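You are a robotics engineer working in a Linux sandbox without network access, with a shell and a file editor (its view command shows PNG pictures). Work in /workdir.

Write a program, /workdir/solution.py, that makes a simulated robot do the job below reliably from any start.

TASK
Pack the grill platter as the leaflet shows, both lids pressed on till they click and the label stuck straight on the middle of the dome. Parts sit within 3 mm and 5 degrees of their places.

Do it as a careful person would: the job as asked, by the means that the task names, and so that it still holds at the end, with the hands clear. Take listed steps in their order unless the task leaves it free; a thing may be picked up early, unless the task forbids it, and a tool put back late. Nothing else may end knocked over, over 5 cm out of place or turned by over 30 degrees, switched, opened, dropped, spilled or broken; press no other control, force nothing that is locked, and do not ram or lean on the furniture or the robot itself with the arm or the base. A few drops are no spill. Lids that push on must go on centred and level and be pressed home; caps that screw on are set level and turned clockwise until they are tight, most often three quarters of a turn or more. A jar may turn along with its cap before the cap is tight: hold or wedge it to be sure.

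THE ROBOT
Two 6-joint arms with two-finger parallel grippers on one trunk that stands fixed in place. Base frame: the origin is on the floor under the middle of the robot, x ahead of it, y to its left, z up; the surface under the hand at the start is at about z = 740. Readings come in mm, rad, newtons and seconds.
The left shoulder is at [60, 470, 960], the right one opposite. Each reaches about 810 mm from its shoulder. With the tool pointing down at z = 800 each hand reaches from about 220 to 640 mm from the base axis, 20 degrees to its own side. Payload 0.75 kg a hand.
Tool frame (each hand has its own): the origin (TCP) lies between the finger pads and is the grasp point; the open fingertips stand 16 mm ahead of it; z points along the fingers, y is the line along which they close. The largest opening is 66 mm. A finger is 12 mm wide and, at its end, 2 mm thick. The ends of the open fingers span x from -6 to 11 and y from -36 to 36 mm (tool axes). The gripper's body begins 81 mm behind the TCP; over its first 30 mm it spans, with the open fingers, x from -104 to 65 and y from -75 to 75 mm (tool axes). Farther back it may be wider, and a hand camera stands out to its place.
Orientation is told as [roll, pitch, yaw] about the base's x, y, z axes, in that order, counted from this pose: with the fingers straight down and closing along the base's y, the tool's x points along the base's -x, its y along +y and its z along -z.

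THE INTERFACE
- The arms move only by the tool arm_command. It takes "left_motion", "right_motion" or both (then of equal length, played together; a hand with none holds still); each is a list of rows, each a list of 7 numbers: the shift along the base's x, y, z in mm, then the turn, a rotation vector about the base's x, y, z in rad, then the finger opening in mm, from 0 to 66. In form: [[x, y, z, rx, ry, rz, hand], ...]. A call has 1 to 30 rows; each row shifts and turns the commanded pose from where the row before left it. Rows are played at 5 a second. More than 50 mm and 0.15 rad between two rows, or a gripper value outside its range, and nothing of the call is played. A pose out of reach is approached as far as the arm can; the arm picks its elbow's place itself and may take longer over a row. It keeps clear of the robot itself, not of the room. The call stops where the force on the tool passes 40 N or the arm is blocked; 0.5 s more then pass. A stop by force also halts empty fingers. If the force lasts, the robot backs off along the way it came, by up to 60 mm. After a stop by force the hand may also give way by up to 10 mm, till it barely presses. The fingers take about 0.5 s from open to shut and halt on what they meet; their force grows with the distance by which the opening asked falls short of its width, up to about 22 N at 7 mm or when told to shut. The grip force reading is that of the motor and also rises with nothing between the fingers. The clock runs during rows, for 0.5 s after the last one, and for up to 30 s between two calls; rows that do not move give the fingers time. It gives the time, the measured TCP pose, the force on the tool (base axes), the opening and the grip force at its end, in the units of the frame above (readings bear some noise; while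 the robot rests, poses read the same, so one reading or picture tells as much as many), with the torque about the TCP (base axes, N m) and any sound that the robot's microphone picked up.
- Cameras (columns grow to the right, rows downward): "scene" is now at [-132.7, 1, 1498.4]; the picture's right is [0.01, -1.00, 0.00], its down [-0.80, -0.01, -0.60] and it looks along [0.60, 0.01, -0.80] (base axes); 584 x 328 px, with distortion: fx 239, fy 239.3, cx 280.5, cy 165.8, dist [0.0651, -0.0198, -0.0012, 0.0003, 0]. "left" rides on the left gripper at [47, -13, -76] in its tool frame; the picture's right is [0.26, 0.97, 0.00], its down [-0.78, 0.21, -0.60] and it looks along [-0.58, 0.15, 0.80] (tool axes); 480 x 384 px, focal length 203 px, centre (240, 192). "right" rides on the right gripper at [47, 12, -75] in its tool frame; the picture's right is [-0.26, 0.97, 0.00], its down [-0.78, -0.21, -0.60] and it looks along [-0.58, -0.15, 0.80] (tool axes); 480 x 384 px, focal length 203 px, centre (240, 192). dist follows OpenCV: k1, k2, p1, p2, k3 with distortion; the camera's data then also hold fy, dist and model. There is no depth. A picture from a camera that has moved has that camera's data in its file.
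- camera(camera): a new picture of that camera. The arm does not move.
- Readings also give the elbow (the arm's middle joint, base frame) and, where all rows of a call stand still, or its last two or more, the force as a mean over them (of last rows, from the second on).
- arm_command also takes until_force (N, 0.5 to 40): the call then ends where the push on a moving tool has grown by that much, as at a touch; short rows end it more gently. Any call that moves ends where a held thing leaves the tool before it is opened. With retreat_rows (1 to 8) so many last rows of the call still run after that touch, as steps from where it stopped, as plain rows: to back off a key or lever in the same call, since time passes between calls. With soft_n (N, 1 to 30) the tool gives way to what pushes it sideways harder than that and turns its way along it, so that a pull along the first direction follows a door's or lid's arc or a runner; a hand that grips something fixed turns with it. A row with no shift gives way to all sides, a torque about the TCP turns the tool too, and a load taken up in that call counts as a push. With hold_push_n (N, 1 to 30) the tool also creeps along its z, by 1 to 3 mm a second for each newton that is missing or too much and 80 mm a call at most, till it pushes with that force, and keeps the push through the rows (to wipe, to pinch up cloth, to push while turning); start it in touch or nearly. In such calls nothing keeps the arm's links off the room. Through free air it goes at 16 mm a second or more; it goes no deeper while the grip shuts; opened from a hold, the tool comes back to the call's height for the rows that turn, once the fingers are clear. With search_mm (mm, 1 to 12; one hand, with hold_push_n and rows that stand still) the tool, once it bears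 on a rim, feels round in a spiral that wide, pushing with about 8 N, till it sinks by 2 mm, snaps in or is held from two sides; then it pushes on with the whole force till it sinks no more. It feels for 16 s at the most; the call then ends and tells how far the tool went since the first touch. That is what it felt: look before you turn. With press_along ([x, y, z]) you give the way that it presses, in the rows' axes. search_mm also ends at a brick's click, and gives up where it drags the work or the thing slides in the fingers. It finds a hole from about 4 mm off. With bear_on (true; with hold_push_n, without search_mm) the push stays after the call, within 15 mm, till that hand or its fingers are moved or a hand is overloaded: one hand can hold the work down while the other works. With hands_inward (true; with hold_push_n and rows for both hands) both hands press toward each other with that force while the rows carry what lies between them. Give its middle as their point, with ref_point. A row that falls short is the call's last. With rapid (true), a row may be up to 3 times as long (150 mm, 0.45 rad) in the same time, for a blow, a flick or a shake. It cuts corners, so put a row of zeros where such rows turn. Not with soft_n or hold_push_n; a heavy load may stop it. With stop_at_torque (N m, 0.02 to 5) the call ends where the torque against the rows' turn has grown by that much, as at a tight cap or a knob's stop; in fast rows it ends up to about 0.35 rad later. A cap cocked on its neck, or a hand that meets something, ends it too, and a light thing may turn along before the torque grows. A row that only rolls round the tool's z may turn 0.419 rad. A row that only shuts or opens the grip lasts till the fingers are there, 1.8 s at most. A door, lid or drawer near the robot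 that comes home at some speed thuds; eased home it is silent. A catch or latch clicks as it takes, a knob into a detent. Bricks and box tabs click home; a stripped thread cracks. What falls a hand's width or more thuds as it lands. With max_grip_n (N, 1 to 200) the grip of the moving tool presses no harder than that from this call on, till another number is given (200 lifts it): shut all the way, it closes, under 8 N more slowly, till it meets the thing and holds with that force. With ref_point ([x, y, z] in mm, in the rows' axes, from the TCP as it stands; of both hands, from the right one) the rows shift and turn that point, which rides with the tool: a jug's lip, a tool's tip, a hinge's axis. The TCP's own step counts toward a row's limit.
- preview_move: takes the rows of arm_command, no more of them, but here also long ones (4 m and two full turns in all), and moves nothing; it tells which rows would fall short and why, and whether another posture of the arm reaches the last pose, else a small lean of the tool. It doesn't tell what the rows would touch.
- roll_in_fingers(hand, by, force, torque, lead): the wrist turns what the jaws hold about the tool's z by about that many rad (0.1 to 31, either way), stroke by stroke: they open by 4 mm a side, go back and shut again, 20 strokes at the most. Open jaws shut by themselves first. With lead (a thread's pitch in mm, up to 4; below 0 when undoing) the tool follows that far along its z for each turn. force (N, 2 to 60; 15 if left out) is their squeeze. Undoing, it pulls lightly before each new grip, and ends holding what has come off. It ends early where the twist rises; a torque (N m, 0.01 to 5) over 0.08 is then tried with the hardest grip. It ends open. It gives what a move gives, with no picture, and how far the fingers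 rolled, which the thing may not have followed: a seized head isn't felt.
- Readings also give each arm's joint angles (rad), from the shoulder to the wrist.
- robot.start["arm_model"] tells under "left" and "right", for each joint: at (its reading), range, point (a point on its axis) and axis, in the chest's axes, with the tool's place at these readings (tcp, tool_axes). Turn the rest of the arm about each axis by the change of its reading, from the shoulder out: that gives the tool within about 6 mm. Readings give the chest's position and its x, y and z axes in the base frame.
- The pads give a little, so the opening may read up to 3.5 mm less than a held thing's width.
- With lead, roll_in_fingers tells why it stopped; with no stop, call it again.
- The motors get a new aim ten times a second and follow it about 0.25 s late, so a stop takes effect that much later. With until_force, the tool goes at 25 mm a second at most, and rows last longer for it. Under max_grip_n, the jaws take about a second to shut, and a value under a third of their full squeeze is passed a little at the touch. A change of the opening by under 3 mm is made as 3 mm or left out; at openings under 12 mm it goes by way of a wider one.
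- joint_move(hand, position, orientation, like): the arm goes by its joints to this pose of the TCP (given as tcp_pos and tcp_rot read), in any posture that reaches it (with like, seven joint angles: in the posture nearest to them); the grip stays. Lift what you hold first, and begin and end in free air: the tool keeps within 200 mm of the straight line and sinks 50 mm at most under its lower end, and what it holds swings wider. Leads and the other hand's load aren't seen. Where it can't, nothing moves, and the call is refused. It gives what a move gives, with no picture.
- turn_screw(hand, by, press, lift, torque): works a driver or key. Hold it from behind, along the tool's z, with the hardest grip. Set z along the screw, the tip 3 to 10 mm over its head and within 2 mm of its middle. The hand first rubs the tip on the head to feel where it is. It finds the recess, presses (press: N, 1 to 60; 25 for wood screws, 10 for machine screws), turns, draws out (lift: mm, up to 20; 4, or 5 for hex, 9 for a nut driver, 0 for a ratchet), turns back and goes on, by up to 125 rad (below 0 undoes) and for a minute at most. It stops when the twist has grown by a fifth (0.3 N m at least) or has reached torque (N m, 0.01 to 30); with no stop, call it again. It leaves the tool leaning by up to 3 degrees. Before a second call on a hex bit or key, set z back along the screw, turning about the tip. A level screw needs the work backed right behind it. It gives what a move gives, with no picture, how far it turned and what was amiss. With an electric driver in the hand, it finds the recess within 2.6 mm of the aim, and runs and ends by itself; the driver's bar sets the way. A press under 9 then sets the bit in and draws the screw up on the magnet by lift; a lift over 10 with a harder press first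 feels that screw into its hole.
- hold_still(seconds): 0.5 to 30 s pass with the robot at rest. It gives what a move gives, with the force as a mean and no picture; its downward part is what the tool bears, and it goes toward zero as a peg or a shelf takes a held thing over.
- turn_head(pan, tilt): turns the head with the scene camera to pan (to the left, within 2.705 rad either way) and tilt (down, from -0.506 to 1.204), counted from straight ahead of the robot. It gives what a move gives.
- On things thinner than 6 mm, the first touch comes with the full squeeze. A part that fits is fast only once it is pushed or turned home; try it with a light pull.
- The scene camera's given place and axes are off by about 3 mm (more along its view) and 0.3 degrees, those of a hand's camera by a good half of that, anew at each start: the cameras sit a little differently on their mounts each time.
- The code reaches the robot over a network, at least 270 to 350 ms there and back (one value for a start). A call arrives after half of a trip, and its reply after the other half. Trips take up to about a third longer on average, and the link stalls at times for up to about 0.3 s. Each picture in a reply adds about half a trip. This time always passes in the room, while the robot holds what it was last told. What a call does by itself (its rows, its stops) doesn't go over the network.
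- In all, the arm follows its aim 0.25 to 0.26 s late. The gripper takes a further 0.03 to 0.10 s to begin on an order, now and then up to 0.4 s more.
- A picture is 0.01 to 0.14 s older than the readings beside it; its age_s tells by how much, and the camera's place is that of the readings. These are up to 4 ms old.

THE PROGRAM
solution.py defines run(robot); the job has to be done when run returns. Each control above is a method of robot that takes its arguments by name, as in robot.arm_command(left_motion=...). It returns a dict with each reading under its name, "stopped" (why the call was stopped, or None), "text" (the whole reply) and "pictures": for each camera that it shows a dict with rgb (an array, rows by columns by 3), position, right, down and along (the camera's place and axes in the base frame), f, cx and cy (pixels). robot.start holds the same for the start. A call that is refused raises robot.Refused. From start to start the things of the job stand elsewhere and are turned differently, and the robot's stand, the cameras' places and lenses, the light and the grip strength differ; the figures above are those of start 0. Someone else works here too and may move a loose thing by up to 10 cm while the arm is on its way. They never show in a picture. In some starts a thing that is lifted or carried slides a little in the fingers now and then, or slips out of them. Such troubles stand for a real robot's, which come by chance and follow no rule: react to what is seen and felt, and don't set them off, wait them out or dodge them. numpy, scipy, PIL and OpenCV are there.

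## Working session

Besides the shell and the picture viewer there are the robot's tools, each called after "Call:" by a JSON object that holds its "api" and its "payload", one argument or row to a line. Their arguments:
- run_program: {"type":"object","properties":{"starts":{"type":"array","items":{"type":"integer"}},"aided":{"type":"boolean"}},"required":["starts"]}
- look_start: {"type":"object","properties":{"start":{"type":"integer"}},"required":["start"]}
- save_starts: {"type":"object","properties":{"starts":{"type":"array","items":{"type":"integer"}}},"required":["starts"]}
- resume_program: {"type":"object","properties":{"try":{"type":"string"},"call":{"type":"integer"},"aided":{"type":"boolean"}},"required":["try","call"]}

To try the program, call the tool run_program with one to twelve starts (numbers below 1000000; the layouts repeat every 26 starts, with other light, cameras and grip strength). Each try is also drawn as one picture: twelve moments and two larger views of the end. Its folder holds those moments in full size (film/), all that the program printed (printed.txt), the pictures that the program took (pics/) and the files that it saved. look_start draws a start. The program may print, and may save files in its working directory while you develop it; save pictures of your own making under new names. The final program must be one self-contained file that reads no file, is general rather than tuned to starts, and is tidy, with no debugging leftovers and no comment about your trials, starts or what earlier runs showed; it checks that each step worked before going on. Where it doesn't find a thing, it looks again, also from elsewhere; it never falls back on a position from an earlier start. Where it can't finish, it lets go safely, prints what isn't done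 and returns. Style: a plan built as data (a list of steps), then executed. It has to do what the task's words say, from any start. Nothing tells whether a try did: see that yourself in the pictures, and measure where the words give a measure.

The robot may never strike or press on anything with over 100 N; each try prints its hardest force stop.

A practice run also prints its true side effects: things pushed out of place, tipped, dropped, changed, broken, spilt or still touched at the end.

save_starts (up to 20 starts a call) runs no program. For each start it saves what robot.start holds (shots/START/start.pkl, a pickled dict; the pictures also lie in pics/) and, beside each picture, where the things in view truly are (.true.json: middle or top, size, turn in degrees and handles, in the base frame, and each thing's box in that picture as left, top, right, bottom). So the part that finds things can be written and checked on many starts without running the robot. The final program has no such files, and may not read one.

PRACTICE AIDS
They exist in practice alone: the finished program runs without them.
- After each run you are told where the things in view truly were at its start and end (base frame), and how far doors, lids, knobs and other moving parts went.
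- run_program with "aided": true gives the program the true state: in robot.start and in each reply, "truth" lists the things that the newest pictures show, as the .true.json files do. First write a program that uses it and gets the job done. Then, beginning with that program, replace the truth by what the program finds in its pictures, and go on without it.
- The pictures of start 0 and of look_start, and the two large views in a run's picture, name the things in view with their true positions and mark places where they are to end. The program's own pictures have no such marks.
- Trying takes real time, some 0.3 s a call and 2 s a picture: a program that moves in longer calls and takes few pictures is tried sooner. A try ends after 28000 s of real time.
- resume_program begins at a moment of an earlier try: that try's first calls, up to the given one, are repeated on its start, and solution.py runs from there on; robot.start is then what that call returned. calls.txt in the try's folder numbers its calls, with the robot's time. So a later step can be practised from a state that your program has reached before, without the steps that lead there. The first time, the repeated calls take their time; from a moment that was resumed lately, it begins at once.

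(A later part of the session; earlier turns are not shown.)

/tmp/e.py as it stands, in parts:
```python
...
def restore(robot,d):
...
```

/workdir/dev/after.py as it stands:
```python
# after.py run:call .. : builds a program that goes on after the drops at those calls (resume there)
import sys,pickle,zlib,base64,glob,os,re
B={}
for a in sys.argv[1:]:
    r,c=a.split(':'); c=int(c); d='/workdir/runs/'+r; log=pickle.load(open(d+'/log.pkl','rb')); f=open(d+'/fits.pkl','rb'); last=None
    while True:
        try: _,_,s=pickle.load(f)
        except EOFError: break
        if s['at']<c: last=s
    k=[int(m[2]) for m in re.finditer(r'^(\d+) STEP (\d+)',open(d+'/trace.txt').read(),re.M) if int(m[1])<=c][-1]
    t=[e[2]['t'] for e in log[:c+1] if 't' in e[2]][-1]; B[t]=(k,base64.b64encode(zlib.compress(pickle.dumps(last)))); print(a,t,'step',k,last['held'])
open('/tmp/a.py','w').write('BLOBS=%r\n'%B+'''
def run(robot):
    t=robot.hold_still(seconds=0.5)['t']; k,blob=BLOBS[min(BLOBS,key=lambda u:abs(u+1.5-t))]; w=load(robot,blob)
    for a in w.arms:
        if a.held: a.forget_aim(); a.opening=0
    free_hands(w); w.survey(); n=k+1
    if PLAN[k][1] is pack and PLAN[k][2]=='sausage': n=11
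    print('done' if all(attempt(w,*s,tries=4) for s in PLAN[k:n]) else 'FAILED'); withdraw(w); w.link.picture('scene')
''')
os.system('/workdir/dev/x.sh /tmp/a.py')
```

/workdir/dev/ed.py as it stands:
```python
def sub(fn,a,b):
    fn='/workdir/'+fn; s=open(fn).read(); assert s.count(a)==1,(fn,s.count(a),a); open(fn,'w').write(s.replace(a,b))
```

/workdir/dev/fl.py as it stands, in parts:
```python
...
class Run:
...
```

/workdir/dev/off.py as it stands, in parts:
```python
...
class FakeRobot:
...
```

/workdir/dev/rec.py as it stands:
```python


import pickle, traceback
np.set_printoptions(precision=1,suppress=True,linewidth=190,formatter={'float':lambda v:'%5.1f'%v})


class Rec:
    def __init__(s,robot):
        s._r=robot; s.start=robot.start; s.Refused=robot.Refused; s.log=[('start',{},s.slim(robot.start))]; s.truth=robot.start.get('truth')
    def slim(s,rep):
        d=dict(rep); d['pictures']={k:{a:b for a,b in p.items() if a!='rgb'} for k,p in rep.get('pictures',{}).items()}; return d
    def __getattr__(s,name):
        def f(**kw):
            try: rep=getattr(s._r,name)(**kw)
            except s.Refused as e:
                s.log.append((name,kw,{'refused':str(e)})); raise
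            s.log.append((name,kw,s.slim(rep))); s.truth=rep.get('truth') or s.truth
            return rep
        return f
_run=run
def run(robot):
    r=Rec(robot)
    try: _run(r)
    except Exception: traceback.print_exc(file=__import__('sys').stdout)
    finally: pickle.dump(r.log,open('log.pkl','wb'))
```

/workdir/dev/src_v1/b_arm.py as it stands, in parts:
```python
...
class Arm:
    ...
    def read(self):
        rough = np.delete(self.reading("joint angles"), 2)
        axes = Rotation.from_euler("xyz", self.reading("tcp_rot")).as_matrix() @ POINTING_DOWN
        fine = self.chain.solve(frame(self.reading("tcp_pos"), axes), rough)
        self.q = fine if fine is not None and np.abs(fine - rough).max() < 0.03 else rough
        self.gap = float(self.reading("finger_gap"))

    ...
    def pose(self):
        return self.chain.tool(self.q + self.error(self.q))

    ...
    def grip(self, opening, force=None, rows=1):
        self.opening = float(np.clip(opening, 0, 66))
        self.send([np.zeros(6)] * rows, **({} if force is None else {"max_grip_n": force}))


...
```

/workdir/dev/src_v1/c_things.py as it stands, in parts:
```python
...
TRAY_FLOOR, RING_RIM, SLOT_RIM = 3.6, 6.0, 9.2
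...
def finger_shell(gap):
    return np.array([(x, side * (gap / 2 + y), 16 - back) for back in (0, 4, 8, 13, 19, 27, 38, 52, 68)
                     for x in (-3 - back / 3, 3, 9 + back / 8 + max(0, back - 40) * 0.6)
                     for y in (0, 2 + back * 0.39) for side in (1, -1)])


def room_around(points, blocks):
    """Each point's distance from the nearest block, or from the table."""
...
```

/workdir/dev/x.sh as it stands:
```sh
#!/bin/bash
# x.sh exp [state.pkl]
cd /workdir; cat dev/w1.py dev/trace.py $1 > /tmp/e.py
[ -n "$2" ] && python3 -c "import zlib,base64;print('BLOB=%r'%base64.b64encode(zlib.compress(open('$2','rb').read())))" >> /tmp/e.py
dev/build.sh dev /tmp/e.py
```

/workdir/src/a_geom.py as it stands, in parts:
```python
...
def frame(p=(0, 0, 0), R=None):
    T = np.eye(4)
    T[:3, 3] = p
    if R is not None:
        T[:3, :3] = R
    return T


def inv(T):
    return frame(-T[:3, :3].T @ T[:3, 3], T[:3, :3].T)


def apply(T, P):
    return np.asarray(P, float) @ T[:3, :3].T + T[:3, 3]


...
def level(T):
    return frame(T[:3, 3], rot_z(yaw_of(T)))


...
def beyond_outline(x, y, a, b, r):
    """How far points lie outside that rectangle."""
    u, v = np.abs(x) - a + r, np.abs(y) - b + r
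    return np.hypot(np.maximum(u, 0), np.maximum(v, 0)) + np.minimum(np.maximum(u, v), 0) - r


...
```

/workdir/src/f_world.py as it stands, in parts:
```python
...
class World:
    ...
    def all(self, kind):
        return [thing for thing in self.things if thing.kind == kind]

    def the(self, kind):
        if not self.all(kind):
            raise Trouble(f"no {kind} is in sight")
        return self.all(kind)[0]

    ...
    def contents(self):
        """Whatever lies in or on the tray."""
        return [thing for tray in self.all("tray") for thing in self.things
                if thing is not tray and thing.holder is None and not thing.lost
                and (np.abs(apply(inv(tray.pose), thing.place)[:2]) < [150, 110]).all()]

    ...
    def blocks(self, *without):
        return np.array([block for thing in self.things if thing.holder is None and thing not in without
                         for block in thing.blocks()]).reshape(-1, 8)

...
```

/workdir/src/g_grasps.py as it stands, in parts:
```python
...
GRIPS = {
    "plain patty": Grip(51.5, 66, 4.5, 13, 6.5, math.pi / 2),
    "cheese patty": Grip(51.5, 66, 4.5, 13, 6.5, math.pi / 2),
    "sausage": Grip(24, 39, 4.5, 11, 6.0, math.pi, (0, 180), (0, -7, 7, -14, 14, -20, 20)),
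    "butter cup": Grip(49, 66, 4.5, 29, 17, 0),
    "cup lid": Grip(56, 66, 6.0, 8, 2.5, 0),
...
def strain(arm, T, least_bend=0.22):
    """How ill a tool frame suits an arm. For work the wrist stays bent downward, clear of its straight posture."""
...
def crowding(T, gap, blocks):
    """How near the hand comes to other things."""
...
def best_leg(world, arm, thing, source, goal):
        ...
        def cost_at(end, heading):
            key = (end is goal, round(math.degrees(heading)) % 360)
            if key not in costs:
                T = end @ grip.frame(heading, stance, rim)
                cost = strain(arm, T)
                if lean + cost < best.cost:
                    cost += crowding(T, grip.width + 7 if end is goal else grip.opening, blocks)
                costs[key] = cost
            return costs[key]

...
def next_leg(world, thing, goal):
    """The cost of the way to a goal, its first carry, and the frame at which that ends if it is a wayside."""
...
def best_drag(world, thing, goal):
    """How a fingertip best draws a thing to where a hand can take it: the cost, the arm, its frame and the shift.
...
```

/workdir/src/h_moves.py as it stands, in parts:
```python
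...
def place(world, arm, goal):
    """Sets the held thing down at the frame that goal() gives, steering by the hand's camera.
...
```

```bash
cd /workdir; python3 - <<'E'
exec(open('/workdir/dev/ed.py').read())
sub('src/g_grasps.py','''                    cost += crowding(T, grip.width + 7 if end is goal else grip.opening, blocks)
''','''                    gaps = (grip.width + 7,) if end is goal else (grip.opening, grip.width)
                    cost += max(crowding(T, gap, blocks) for gap in gaps)
''')
E
grep -v -e ' look ' runs/049_start57/trace.txt | sed -n '/DRAG/,$p' | cut -c1-150 | head -14; python3 dev/after.py 045_start29:196 042_start55:254 042_start54:280 042_start53:379 042_start56:356 >/dev/null
```

```text
78 DRAG left [397.5 119.3 740.0] [-22.0  -0.4   0.0] tilt 0
    82 ease [ -2.5   0.3  -9.0] -> [ -1.6   0.4   0.6] 0.2deg
    83 press 1.25 miss [ -1.5  -0.5  -0.7] F [ -1.0   0.5   0.2] clicks 0 
   went [-15.6   0.5   0.0] truth [ -8.9  -0.9] z[735.0, 768.0] yaw -89 tilt 144
86 PICK left sausage [381.9 119.9 740.0] tilt 11 stretch 0.724
    91 ease [ -0.4   0.9 -31.9] -> [ -0.1   0.2  -1.3] 1.1deg
    92 ease [ -0.1   0.2  -1.3] -> [ -0.7   1.4  -1.5] 0.7deg
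    93 ease [ -0.7   1.4  -1.5] -> [ -1.0   1.6  -1.5] 0.6deg
    94 ease [ -1.0   1.6  -1.5] -> [ -1.5   1.3  -0.6] 0.5deg
   held gap 22.3 [  0.9   0.1   0.0] [  0.2  -0.6   0.2] truth [ -7.7  -1.0] z[767.0, 800.0] yaw -89 tilt 145
    102 ease [ -0.7   0.5  -9.3] -> [ -0.9   0.5  -2.8] 1.2deg
    103 ease [ -0.9   0.5  -2.8] -> [ -0.9  -0.3  -0.6] 1.3deg
107 SET sausage off [  0.2   0.6   0.0] truth [ -7.4   0.7] z[739.0, 772.0] yaw -88 tilt 144 | tray truth [ -7.5   0.4] 
107 STEP 10 pack a sausage t 873.0
```

Call:
{"api": "resume_program", "payload": {
  "try": "042_start55",
  "call": 254,
  "aided": true
}}

```text
start 55: the program ran to its end; ended at 814 s after 69 calls; force stops 0; side effects: none; picture: runs/050_start55/film.png
truly, at the start (base frame, mm): platter tray middle [541.0, 189.0, 753.0], turned -92.0 degrees; plain patty middle [339.0, -59.0, 757.0], turned -86.0 degrees; cheese-topped patty middle [429.0, -52.0, 758.0], turned -86.0 degrees; plain patty middle [345.0, -143.0, 757.0], turned -86.0 degrees; cheese-topped patty middle [435.0, -137.0, 758.0], turned -86.0 degrees; plain patty middle [351.0, -228.0, 757.0], turned -86.0 degrees; cheese-topped patty middle [441.0, -222.0, 758.0], turned -86.0 degrees; beef sausage middle [322.0, 308.0, 759.0], turned -94.0 degrees; beef sausage middle [312.0, 168.0, 759.0], turned -94.0 degrees; beef sausage middle [372.0, 304.0, 759.0], turned -94.0 degrees; beef sausage middle [362.0, 165.0, 759.0], turned -94.0 degrees; butter cup middle [540.0, -30.0, 756.0], turned -94.0 degrees; platter label middle [607.0, -144.0, 815.0], turned -103.0 degrees; cup lid middle [614.0, -35.0, 745.0], turned -90.0 degrees; clear dome lid middle [470.0, 532.0, 771.0], turned -1.0 degrees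; patty board middle [390.0, -140.0, 744.0], turned -86.0 degrees
truly, at the end (base frame, mm): platter tray middle [541.0, 189.0, 753.0], turned -92.0 degrees; plain patty middle [614.0, 290.0, 753.0], turned -92.0 degrees; cheese-topped patty middle [545.0, 293.0, 754.0], turned -92.0 degrees; plain patty middle [475.0, 295.0, 753.0], turned 88.0 degrees; cheese-topped patty middle [608.0, 82.0, 754.0], turned -92.0 degrees; plain patty middle [539.0, 84.0, 753.0], turned 87.0 degrees; cheese-topped patty middle [467.0, 87.0, 754.0], turned -2.0 degrees; beef sausage middle [628.0, 188.0, 755.0], turned -92.0 degrees; beef sausage middle [392.0, 143.0, 751.0], turned -94.0 degrees; beef sausage middle [454.0, 191.0, 755.0], turned -90.0 degrees; beef sausage middle [592.0, 187.0, 755.0], turned -93.0 degrees; butter cup middle [540.0, -30.0, 756.0], turned -94.0 degrees; platter label middle [607.0, -144.0, 815.0], turned -103.0 degrees; cup lid middle [614.0, -35.0, 745.0], turned -90.0 degrees; clear dome lid middle [470.0, 532.0, 771.0], turned -1.0 degrees; sausage board middle [342.0, 236.0, 744.0], turned -94.0 degrees
Trying to pack a sausage: no hand can bring the sausage to its place
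Trying to pack a sausage: no hand can bring the sausage to its place
Trying to pack a sausage: no hand can bring the sausage to its place
Trying to pack a sausage: no hand can bring the sausage to its place
Trying to pack a sausage: no hand can bring the sausage to its place
FAILED
```

Call:
{"api": "resume_program", "payload": {
  "try": "042_start54",
  "call": 280,
  "aided": true
}}

```text
start 54: the program ran to its end; ended at 822 s after 54 calls; force stops 0; side effects: none; picture: runs/051_start54/film.png
truly, at the start (base frame, mm): platter tray middle [504.0, 217.0, 753.0], turned -87.0 degrees; plain patty middle [316.0, -80.0, 757.0], turned -98.0 degrees; cheese-topped patty middle [405.0, -93.0, 758.0], turned -98.0 degrees; plain patty middle [304.0, -164.0, 757.0], turned -98.0 degrees; cheese-topped patty middle [393.0, -177.0, 758.0], turned -98.0 degrees; plain patty middle [291.0, -248.0, 757.0], turned -98.0 degrees; cheese-topped patty middle [380.0, -261.0, 758.0], turned -98.0 degrees; beef sausage middle [271.0, 304.0, 759.0], turned -87.0 degrees; beef sausage middle [277.0, 164.0, 759.0], turned -87.0 degrees; beef sausage middle [321.0, 306.0, 759.0], turned -87.0 degrees; beef sausage middle [327.0, 166.0, 759.0], turned -87.0 degrees; butter cup middle [517.0, -72.0, 756.0], turned -85.0 degrees; platter label middle [550.0, -200.0, 815.0], turned -102.0 degrees; cup lid middle [588.0, 1.0, 745.0], turned -96.0 degrees; clear dome lid middle [453.0, 578.0, 771.0], turned -2.0 degrees; patty board middle [348.0, -171.0, 744.0], turned -98.0 degrees
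truly, at the end (base frame, mm): platter tray middle [499.0, 213.0, 753.0], turned -87.0 degrees; plain patty middle [563.0, 321.0, 753.0], turned -88.0 degrees; cheese-topped patty middle [492.0, 318.0, 754.0], turned -87.0 degrees; plain patty middle [423.0, 312.0, 753.0], turned 93.0 degrees; cheese-topped patty middle [576.0, 114.0, 754.0], turned 94.0 degrees; plain patty middle [506.0, 110.0, 753.0], turned 92.0 degrees; cheese-topped patty middle [434.0, 105.0, 754.0], turned -176.0 degrees; beef sausage middle [585.0, 218.0, 755.0], turned -86.0 degrees; beef sausage middle [549.0, 217.0, 755.0], turned -87.0 degrees; beef sausage middle [413.0, 208.0, 755.0], turned -86.0 degrees; beef sausage middle [448.0, 210.0, 755.0], turned -87.0 degrees; butter cup middle [517.0, -72.0, 756.0], turned -85.0 degrees; platter label middle [550.0, -200.0, 815.0], turned -102.0 degrees; cup lid middle [588.0, 1.0, 745.0], turned -96.0 degrees; clear dome lid middle [453.0, 578.0, 771.0], turned -2.0 degrees; sausage board middle [299.0, 235.0, 744.0], turned -87.0 degrees
done
```

Call:
{"api": "resume_program", "payload": {
  "try": "042_start53",
  "call": 379,
  "aided": true
}}

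```text
start 53: the program ran to its end; ended at 1049 s after 55 calls; force stops 0; side effects: none; picture: runs/052_start53/film.png
truly, at the start (base frame, mm): platter tray middle [514.0, 201.0, 753.0], turned -90.0 degrees; plain patty middle [313.0, -83.0, 757.0], turned -92.0 degrees; cheese-topped patty middle [403.0, -87.0, 758.0], turned -92.0 degrees; plain patty middle [310.0, -168.0, 757.0], turned -92.0 degrees; cheese-topped patty middle [400.0, -172.0, 758.0], turned -92.0 degrees; plain patty middle [306.0, -253.0, 757.0], turned -92.0 degrees; cheese-topped patty middle [396.0, -257.0, 758.0], turned -92.0 degrees; beef sausage middle [267.0, 219.0, 759.0], turned -86.0 degrees; beef sausage middle [277.0, 80.0, 759.0], turned -86.0 degrees; beef sausage middle [317.0, 223.0, 759.0], turned -86.0 degrees; beef sausage middle [327.0, 83.0, 759.0], turned -86.0 degrees; butter cup middle [516.0, -17.0, 756.0], turned -109.0 degrees; platter label middle [666.0, -174.0, 815.0], turned -103.0 degrees; cup lid middle [604.0, -26.0, 745.0], turned -72.0 degrees; clear dome lid middle [469.0, 549.0, 771.0], turned 7.0 degrees; patty board middle [355.0, -170.0, 744.0], turned -92.0 degrees
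truly, at the end (base frame, mm): platter tray middle [514.0, 199.0, 753.0], turned -89.0 degrees; plain patty middle [582.0, 304.0, 753.0], turned -89.0 degrees; cheese-topped patty middle [512.0, 304.0, 754.0], turned -89.0 degrees; plain patty middle [442.0, 301.0, 753.0], turned 92.0 degrees; cheese-topped patty middle [585.0, 96.0, 754.0], turned 91.0 degrees; plain patty middle [514.0, 96.0, 753.0], turned 92.0 degrees; cheese-topped patty middle [445.0, 93.0, 754.0], turned 2.0 degrees; beef sausage middle [600.0, 202.0, 755.0], turned -89.0 degrees; beef sausage middle [565.0, 199.0, 755.0], turned -89.0 degrees; beef sausage middle [427.0, 199.0, 755.0], turned -89.0 degrees; beef sausage middle [463.0, 198.0, 755.0], turned -89.0 degrees; platter label middle [666.0, -174.0, 815.0], turned -103.0 degrees; cup lid middle [512.0, 199.0, 774.0], turned -108.0 degrees; clear dome lid middle [469.0, 549.0, 771.0], turned 7.0 degrees; patty board middle [355.0, -170.0, 744.0], turned -92.0 degrees
done
```

Call:
{"api": "resume_program", "payload": {
  "try": "042_start56",
  "call": 356,
  "aided": true
}}

```text
start 56: the program ran to its end; ended at 929 s after 40 calls; force stops 0; side effects: none; picture: runs/053_start56/film.png
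truly, at the start (base frame, mm): platter tray middle [499.0, 105.0, 753.0], turned -86.0 degrees; plain patty middle [307.0, -180.0, 757.0], turned -87.0 degrees; cheese-topped patty middle [397.0, -176.0, 758.0], turned -87.0 degrees; plain patty middle [311.0, -265.0, 757.0], turned -87.0 degrees; cheese-topped patty middle [401.0, -260.0, 758.0], turned -87.0 degrees; plain patty middle [315.0, -350.0, 757.0], turned -87.0 degrees; cheese-topped patty middle [405.0, -345.0, 758.0], turned -87.0 degrees; beef sausage middle [279.0, 146.0, 759.0], turned -92.0 degrees; beef sausage middle [275.0, 6.0, 759.0], turned -92.0 degrees; beef sausage middle [329.0, 144.0, 759.0], turned -92.0 degrees; beef sausage middle [325.0, 4.0, 759.0], turned -92.0 degrees; butter cup middle [519.0, -142.0, 756.0], turned -85.0 degrees; platter label middle [696.0, -209.0, 815.0], turned -96.0 degrees; cup lid middle [616.0, -128.0, 745.0], turned -67.0 degrees; clear dome lid middle [425.0, 466.0, 771.0], turned -2.0 degrees; sausage board middle [302.0, 75.0, 744.0], turned -92.0 degrees
truly, at the end (base frame, mm): platter tray middle [498.0, 105.0, 753.0], turned -86.0 degrees; plain patty middle [561.0, 215.0, 753.0], turned -86.0 degrees; cheese-topped patty middle [490.0, 209.0, 754.0], turned -86.0 degrees; plain patty middle [421.0, 204.0, 753.0], turned -87.0 degrees; cheese-topped patty middle [575.0, 7.0, 754.0], turned 4.0 degrees; plain patty middle [506.0, 2.0, 753.0], turned 94.0 degrees; cheese-topped patty middle [436.0, -4.0, 754.0], turned -87.0 degrees; beef sausage middle [584.0, 110.0, 755.0], turned -84.0 degrees; beef sausage middle [548.0, 109.0, 755.0], turned -86.0 degrees; beef sausage middle [413.0, 97.0, 755.0], turned -84.0 degrees; beef sausage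 middle [447.0, 101.0, 755.0], turned -86.0 degrees; butter cup middle [498.0, 104.0, 760.0], turned -114.0 degrees; platter label middle [696.0, -209.0, 815.0], turned -96.0 degrees; cup lid middle [616.0, -128.0, 745.0], turned -67.0 degrees; clear dome lid middle [425.0, 466.0, 771.0], turned -2.0 degrees; patty board middle [356.0, -263.0, 744.0], turned -87.0 degrees
done
```

```bash
cd /workdir; for d in $(ls -d runs/05[0-3]*); do echo == $d; grep -v -e ' look ' -e ' ease ' -e found -e STEP $d/trace.txt | cut -c1-160 | head -12; done
```

```text
== runs/050_start55
13 EXAMINED sausage [412.7 145.4 740.0] tilt 0 mid [412.7 145.4 751.4] 1s truth [ -6.7  -3.4] z[740.0, 763.0] yaw -93 tilt 0
TROUBLE no hand can bring the sausage to its place
18 PICK left sausage [368.7 167.4 748.0] tilt 17 stretch 0.626
   held gap 22.0 [  0.4   0.2   1.2] [ -0.5  -0.6   0.0] truth [ -6.4  -3.7] z[779.0, 803.0] yaw -94 tilt 2
40 SET sausage off [  0.5   0.3   0.0] truth [ -5.1  -5.5] z[744.0, 767.0] yaw -93 tilt 0 | tray truth [ -4.9  -4.5] 
40 DRAG left [412.6 146.0 740.0] [-22.0   0.8   0.0] tilt 0
    45 press 1.25 miss [ -0.3   0.3  -3.5] F [ -3.5   4.0   2.0] clicks 0 
    51 press 1.25 miss [ -1.2   2.4  -3.2] F [  1.4  -1.6   1.0] clicks 0 
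   went [-14.7  -1.3  -0.0] truth [ -5.9  -1.7] z[736.0, 767.0] yaw -94 tilt 72
TROUBLE no hand can bring the sausage to its place
TROUBLE no hand can bring the sausage to its place
TROUBLE no hand can bring the sausage to its place
== runs/051_start54
12 EXAMINED sausage [391.2 155.6 765.0] tilt 0 mid [391.2 155.7 776.4] 1s truth [ -4.2   0.4] z[766.0, 789.0] yaw -87 tilt 0
12 PICK left sausage [391.2 155.6 765.0] tilt 7 stretch 0.729
   held gap 22.8 [  1.1   0.1   0.0] [  0.5  -0.7  -0.0] truth [ -3.6   0.3] z[799.0, 822.0] yaw -87 tilt 1
31 SET sausage off [ -0.9   0.8   0.0] truth [ -3.6   1.9] z[744.0, 767.0] yaw -87 tilt 0 | tray truth [ -3.9   1.8] 
31 PICK left sausage [330.9 166.6 748.0] tilt 7 stretch 0.703
   held gap 22.5 [  0.0   0.1   0.9] [ -0.7  -0.3  -0.0] truth [ -3.9   0.8] z[780.0, 804.0] yaw -88 tilt 0
52 SET sausage off [ -0.4   0.0  -0.0] truth [ -4.7  -0.1] z[744.0, 767.0] yaw -87 tilt 0 | tray truth [ -4.7   0.2] 
== runs/052_start53
15 EXAMINED cup lid [536.3  36.2 760.5] tilt 46 mid [536.3  32.3 764.3] 1s truth [ -4.3  -5.2] z[736.0, 792.0] yaw -73 tilt 47
15 PICK left cup lid [536.3  36.2 760.5] tilt 34 stretch 0.984
   held gap 55.7 [ -3.3   0.5  -2.1] [ -0.5   1.6   1.1] truth [ -4.2  -4.5] z[773.0, 826.0] yaw -75 tilt 42
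41 SET cup lid off [ -0.9  -0.1   0.6] truth [ -5.1  -0.8] z[769.0, 780.0] yaw -108 tilt 0 | tray truth [ -5.2  -0.8] 
41 PRESS_HOME t 1011.4
    48 press 2 miss [  1.7  -2.3   0.2] F [ -5.7   3.7   1.0] clicks 0 
    49 press 5 miss [  1.4  -2.2   0.5] F [ -5.8   4.5  10.0] clicks 0 
    50 press 8 miss [  1.4  -1.7   0.5] F [  0.4  -0.3  15.3] clicks 0 
    51 press 11 miss [  1.2  -2.1   2.1] F [  3.8  -1.8  21.5] clicks 1 
== runs/053_start56
15 EXAMINED butter cup [517.1 -24.1 760.5] tilt 25 mid [518.8 -30.7 775.0] 1s truth [ -4.1  -3.9] z[749.0, 804.0] yaw -89 tilt 26
15 PICK left butter cup [517.1 -24.1 760.5] tilt 25 stretch 0.994
   held gap 48.2 [ -0.1   0.6  -1.5] [  0.0   3.8   1.6] truth [ -1.9  -3.0] z[786.0, 840.0] yaw -89 tilt 26
37 SET butter cup off [  0.2   0.4   0.0] truth [ -4.0   2.0] z[744.0, 776.0] yaw -114 tilt 0 | tray truth [ -3.8   3.4] 
```

```bash
cd /workdir
cat > dev/t15.py <<'E'
exec(open('/workdir/dev/fl.py').read())
import time
for n in sys.argv[1:]:
    n,_,i=n.partition(':'); r=Run(n); i=int(i) if i else max(r.fits); d=r.fits[i][-1][2]; w=restore(FakeRobot(r.log[0][2]),d); tray=w.the('tray')
    for t in w.things: t.lost=False
    s=min([t for t in w.all('sausage') if t not in w.contents()],key=lambda t:t.place[2]); L=inv(tray.pose)@s.pose; b=w.the('sausage board')
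    print(n,i,L[:3,3],'flange gap %.1f'%beyond_outline(*apply(L,s.body)[:,:2].T,160,120,20).min(),'board gap %.1f'%beyond_outline(*apply(inv(b.pose)@s.pose,s.body)[:,:2].T,145,45,0).min())
    goal=tray.pose@frame((0,-50.7,TRAY_FLOOR)); g=GRIPS['sausage']; B=w.blocks(s); src=level(s.pose)
    for op in (39,32,24):
      R=[]
      for st in g.stances:
        for h in g.headings:
            T=src@g.frame(h,st,-10)
            if strain(w.left,T)<50: R.append((float(round(room_around(apply(T,finger_shell(op)),B).min(),1)),np.degrees(st[:2]).round().tolist()))
      print('  ',op,sorted(R)[::-1][:3])
    c,leg,stop=next_leg(w,s,goal); d=best_drag(w,s,goal); print('   next_leg',round(c,1),'drag',d[0],d[3])
E
export OMP_NUM_THREADS=1 OPENBLAS_NUM_THREADS=1; python3 dev/t15.py 050_start55:13 050_start55
```

```text
050_start55 13 [ 51.7 -132.9   0.1] flange gap 1.4 board gap 13.1
   39 [(-2.5, [47.0, 0.0]), (-2.5, [44.0, 0.0]), (-2.5, [41.0, 0.0])]
   32 [(-3.7, [0.0, 7.0]), (-3.7, [0.0, -7.0]), (-3.8, [8.0, -7.0])]
   24 [(-0.9, [0.0, 20.0]), (-0.9, [0.0, -20.0]), (-1.0, [8.0, -20.0])]
   next_leg 1000.0 drag 1000.0 None
050_start55 54 [ 51.8 -140.3   0.1] flange gap 8.7 board gap 5.1
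   39 [(-2.6, [0.0, 20.0]), (-2.6, [0.0, -20.0]), (-3.0, [8.0, 20.0])]
   32 [(0.0, [0.0, 14.0]), (0.0, [0.0, -14.0]), (-0.1, [8.0, 14.0])]
   24 [(2.6, [21.0, -14.0]), (2.6, [8.0, -7.0]), (2.5, [-15.0, 14.0])]
   next_leg 1000.0 drag 4.178016481207216 [-14.0   0.5   0.0]
```

```bash
cd /workdir; ls; ls src dev; wc -l src/*; cat dev/build.sh dev/x.sh
```

```text
__pycache__
dev
pics
runs
shots
solution.py
src
start0
t_layouts.py
dev:
a1.py
a10.py
a2.py
a3.py
a4.py
a5.py
a6.py
a7.py
a8.py
a9.py
after.py
build.sh
calls.py
cams0.pkl
crop.py
d1.py
d10.py
d11.py
d2.py
d3.py
d4.py
d5.py
d6.py
d7.py
d8.py
d9.py
drop.py
e1.py
e2.py
e3.py
e4.py
e5.py
ed.py
exp1.py
exp10.py
exp11.py
exp12.py
exp13.py
exp14.py
exp15.py
exp2.py
exp3.py
exp4.py
exp5.py
exp6.py
exp7.py
exp8.py
exp9.py
final_v1.py
fit.py
fl.py
from.py
from.sh
hand.pkl
kin.py
l1.py
l2.py
l3.py
lab.py
masks.pkl
mont.py
mv.py
none.py
off.py
p1.py
pic.py
q1.py
rec.py
rp.py
s1.py
sa.py
score.py
src_v1
t.py
t10.py
t11.py
t12.py
t13.py
t14.py
t15.py
t16.py
t17.py
t18.py
t19.py
t2.py
t20.py
t21.py
t22.py
t23.py
t24.py
t25.py
t26.py
t27.py
t28.py
t29.py
t3.py
t4.py
t5.py
t6.py
t7.py
t8.py
t9.py
trace.py
v1.py
views006.pkl
w0.py
w1.py
x.sh
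x2.py
xlib.py

src:
a_geom.py
b_arm.py
c_things.py
d_vision.py
e_find.py
f_world.py
g_grasps.py
h_moves.py
i_label.py
j_plan.py
   212 src/a_geom.py
   267 src/b_arm.py
   180 src/c_things.py
   323 src/d_vision.py
   162 src/e_find.py
   298 src/f_world.py
   197 src/g_grasps.py
   331 src/h_moves.py
   216 src/i_label.py
   124 src/j_plan.py
  2310 total
#!/bin/bash
# build.sh            final program
# build.sh dev [exp]  with the recorder (and an experiment's run)
cd /workdir
cat src/[a-z]_*.py > solution.py
if [ -n "$1" ]; then [ -n "$2" ] && cat $2 >> solution.py; cat dev/rec.py >> solution.py; fi
python3 -m py_compile solution.py && wc -l solution.py
#!/bin/bash
# x.sh exp [state.pkl]
cd /workdir; cat dev/w1.py dev/trace.py $1 > /tmp/e.py
[ -n "$2" ] && python3 -c "import zlib,base64;print('BLOB=%r'%base64.b64encode(zlib.compress(open('$2','rb').read())))" >> /tmp/e.py
dev/build.sh dev /tmp/e.py
```

```bash
cd /workdir; cat src/g_grasps.py
```

```text
# ---------------------------------------------------------------- choosing grasps

class Grip:
    """How a kind is taken: its width, the opening before, the squeeze, the height of the contact
    and of the lowest fingertip, the turn that leaves it looking the same, and the ways to come at it."""

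    def __init__(self, width, opening, force, level, low, period, headings=range(0, 360, 10), rolls=(0,), asides=(0,),
                 release=9):
        self.width, self.opening, self.force, self.release = width, opening, force, release
        self.level, self.low, self.period = level, low, period
        self.headings = np.radians(headings)
        tilts = TILTS if len(headings) > 2 else np.r_[TILTS, -TILTS[1:]]
        self.stances = sorted(itertools.product(tilts, np.radians(rolls), asides), key=self.awkwardness)

    @staticmethod
    def awkwardness(stance):
        return (stance[0] / 0.4) ** 2 + (stance[1] / 0.12) ** 2

    def frame(self, heading, stance, rim):
        """The tool's frame in the thing's, with the fingertips over any rim that stands round it."""
        tilt, roll, aside = stance
        R = rot_x(roll) @ leaning(0, tilt)
        drop = 6 * abs(R[2, 0]) + self.width / 2 * abs(R[2, 1])
        depth = max(1.0 if roll else 2.0, (self.level - self.low - drop) / -R[2, 2])
        lowest = self.level - drop + depth * R[2, 2]
        contact = np.array([0, aside, self.level + max(0, rim + 1.2 - lowest)])
        return frame(R=rot_z(heading)) @ frame(contact - R @ [3, 0, 16 - depth], R)


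TILTS = np.radians([0, 8, 15, 21, 27, 32, 37, 41, 44, 47])
GRIPS = {
    "plain patty": Grip(51.5, 66, 4.5, 13, 6.5, math.pi / 2),
    "cheese patty": Grip(51.5, 66, 4.5, 13, 6.5, math.pi / 2),
    "sausage": Grip(24, 39, 4.5, 11, 6.0, math.pi, (0, 180), (0, -7, 7, -14, 14, -20, 20)),
    "butter cup": Grip(49, 66, 4.5, 29, 17, 0),
    "cup lid": Grip(56, 66, 6.0, 8, 2.5, 0),
    "dome": Grip(24, 56, 15.0, 56, 47.5, math.pi, (90, 270), asides=(-100, 100), release=20),
}
NO_WAY = 1000.0


def strain(arm, T, least_bend=0.22):
    """How ill a tool frame suits an arm. For work the wrist stays bent downward, clear of its straight posture."""
    stretch = max(arm.chain.stretch(T), arm.chain.stretch(shifted(T, 70 * UP)))
    q = arm.chain.solve(T) if stretch < 0.975 else None
    if q is None or arm.chain.leeway(q).min() < 0.045 or q[4] < least_bend:
        return NO_WAY
    cramped = (np.maximum(0, 1 - arm.chain.leeway(q) / 0.25) ** 2).sum()
    return (max(0, stretch - 0.9) / 0.05) ** 2 + 3 * cramped + (q[5] / 2.5) ** 4 + 3 * max(0, 0.5 - abs(q[4]))


def crowding(T, gap, blocks):
    """How near the hand comes to other things."""
    fingers = room_around(apply(T, finger_shell(gap)), blocks).min()
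    body = room_around(apply(T, HAND_SHELL), blocks).min()
    if fingers < -0.5 or body < 5:
        return NO_WAY
    return max(0, 1 - fingers / 4) * 4 + max(0, 1 - body / 18) * 6


def rim_around(world, thing, T):
    """The height of the pocket's rim that stands round a thing at that frame, if any."""
    x, y, z = apply(inv(world.the("tray").pose), T[:3, 3])
    if abs(x) > 150 or abs(y) > 110 or z > TRAY_FLOOR + 3:
        return -10.0
    return SLOT_RIM if thing.kind == "sausage" else RING_RIM


class Leg:
    """One carry: an arm, its grasp, and the turn about the upright with which the thing is set down."""

    def __init__(self, cost=NO_WAY, arm=None, grasp=None, turn=0.0):
        self.cost, self.arm, self.grasp, self.turn = cost, arm, grasp, turn


def best_leg(world, arm, thing, source, goal):
    """The easiest way for one arm to take a thing from one frame to another."""
    grip = GRIPS[thing.kind]
    if max(norm(T[:2, 3] - arm.chain.shoulder[:2]) for T in (source, goal)) > 735:
        return Leg()
    source = righted(source)
    blocks, rim = world.blocks(thing), rim_around(world, thing, source)
    turns = np.arange(0, 6.28, grip.period or math.radians(10))
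    best = Leg()
    for stance in grip.stances:
        lean = grip.awkwardness(stance)
        if lean >= best.cost:
            break
        costs = {}

        def cost_at(end, heading):
            key = (end is goal, round(math.degrees(heading)) % 360)
            if key not in costs:
                T = end @ grip.frame(heading, stance, rim)
                cost = strain(arm, T)
                if lean + cost < best.cost:
                    gaps = (grip.width + 7,) if end is goal else (grip.opening, grip.width)
                    cost += max(crowding(T, gap, blocks) for gap in gaps)
                costs[key] = cost
            return costs[key]

        for heading in grip.headings:
            if lean + cost_at(source, heading) < best.cost:
                for turn in turns:
                    turned = wrap(yaw_of(goal) + turn - yaw_of(source))
                    cost = lean + cost_at(source, heading) + cost_at(goal, heading + turn) + 0.5 * abs(turned)
                    cost += 2.0 * bool(turn and thing.kind.endswith("patty"))
                    if cost < best.cost:
                        best = Leg(cost, arm, grip.frame(heading, stance, rim), turn)
    return best


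def waysides(world, thing):
    """Free, level places where a thing may be set down for the other hand, the most suitable first."""
    radius = 62 if thing.kind == "sausage" else 40
    rim = np.vstack([outline(r, r, r, 0, 10)[0] for r in (radius, radius / 2, 1)])
    blocks = world.blocks(thing)
    tray = world.the("tray").pose
    nearest = min((apply(board.pose, board.body)[:, 0].min() for board in world.things if "board" in board.kind),
                  default=tray[0, 3] - 150)
    places = [(np.array([x, y, z]), fuss) for x in np.arange(nearest + 40, tray[0, 3] + 80, 15)
              for y in range(-180, 181, 15) for z, fuss in ((TABLE + 8, 0), (TABLE, 60 if GRIPS[thing.kind].period else 0))]
    if thing.kind.endswith("patty"):
        places += [(apply(tray, [*pocket, TRAY_FLOOR]), 25) for pocket in ROUND_POCKETS]
    found = []
    for place, fuss in places:
        far = max(norm(place[:2] - arm.chain.shoulder[:2]) for arm in world.arms)
        in_pocket = fuss == 25
        if far < 715 and room_around(place + rim * (0.6 if in_pocket else 1) + UP * 6, blocks).min() > 4:
            if room_around(place + rim * 0.7, blocks).max() < 1:
                found.append((max(far, 600) + fuss + 0.1 * norm(place - thing.place), place))
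    chosen = []
    for _, place in sorted(found, key=lambda pair: pair[0]):
        if len(chosen) < 6 and all(norm(place - other) > 35 for other in chosen):
            chosen.append(place)
    return chosen


def next_leg(world, thing, goal):
    """The cost of the way to a goal, its first carry, and the frame at which that ends if it is a wayside."""
    direct = min((best_leg(world, arm, thing, thing.pose, goal) for arm in world.arms), key=lambda leg: leg.cost)
    best = (direct.cost, direct, None)
    if direct.cost > 9:
        giver = world.nearest_arm(thing)
        for place in waysides(world, thing):
            stop = frame(place, goal[:3, :3])
            first = best_leg(world, giver, thing, thing.pose, stop)
            if first.cost < best[0]:
                cost = first.cost + min(best_leg(world, arm, thing, stop, goal).cost for arm in world.arms) + 4
                best = min(best, (cost, first, stop), key=lambda way: way[0])
            if best[0] < 12:
                break
    return best


def touching(world, spots, *without, spins=(0,)):
    """How the shut fingertips best come down on some spots: the cost, the arm, and its frame at the first."""
    blocks, best = world.blocks(*without), (NO_WAY, None, None)
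    for tilt, spin, arm in itertools.product(np.r_[TILTS, 0.87, 0.92], np.radians(spins), world.arms):
        for aside in np.radians(np.arange(-40, 41, 8)):
            R = leaning(bearing(arm.chain.shoulder, spots[0]) + aside, tilt) @ rot_z(spin)
            frames = [frame(spot + UP * (6 * abs(R[2, 0]) + 2 * abs(R[2, 1])) - R @ TIP, R) for spot in spots]
            cost = (tilt / 0.4) ** 2 + 0.3 * abs(aside) + 0.3 * abs(spin)
            if cost < best[0]:
                cost += max(strain(arm, T) for T in frames)
            if cost < best[0]:
                cost += max(crowding(shifted(T, 2 * UP), 0, blocks) for T in frames)
            if cost < best[0]:
                best = (cost, arm, frames[0])
    return best


def best_drag(world, thing, goal):
    """How a fingertip best draws a thing to where a hand can take it: the cost, the arm, its frame and the shift.

    The flat lid is drawn toward the robot; a sausage is rolled aside from behind its top.
    """
    if thing.kind == "sausage":
        headings, lengths, lead, margin = yaw_of(thing.pose) + np.radians([-90, 90]), (14, 22), -4, 0
    else:
        headings, lengths, lead, margin = np.radians(np.arange(120, 241, 20)), (50, 90), 7, 7
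    blocks, foot = world.blocks(thing), apply(level(thing.pose), thing.body[thing.body[:, 2] < 4]) + 7.5 * UP
    top = thing.place + UP * thing.body[:, 2].max()
    room = min(margin, room_around(foot, blocks).min()) - 0.5
    shifts = [length * rot_z(heading)[:, 0] for heading in headings for length in lengths]
    shifts = [shift for shift in shifts if all(
        room_around(foot + shift * t, blocks).min() > room for t in np.linspace(0, 1, 8))]
    takes = [min(best_leg(world, arm, thing, shifted(thing.pose, shift), goal).cost for arm in world.arms)
             for shift in shifts]
    best = (NO_WAY, None, None, None)
    for take, shift in sorted(zip(takes, shifts), key=lambda pair: pair[0])[:4]:
        spots = [top + shift * (lead / norm(shift) + t) for t in (0, 0.5, 1)]
        cost, arm, T = touching(world, spots, thing, spins=range(-90, 91, 30))
        best = min(best, (0.5 * cost + take, arm, T, shift), key=lambda way: way[0])
    return best
```

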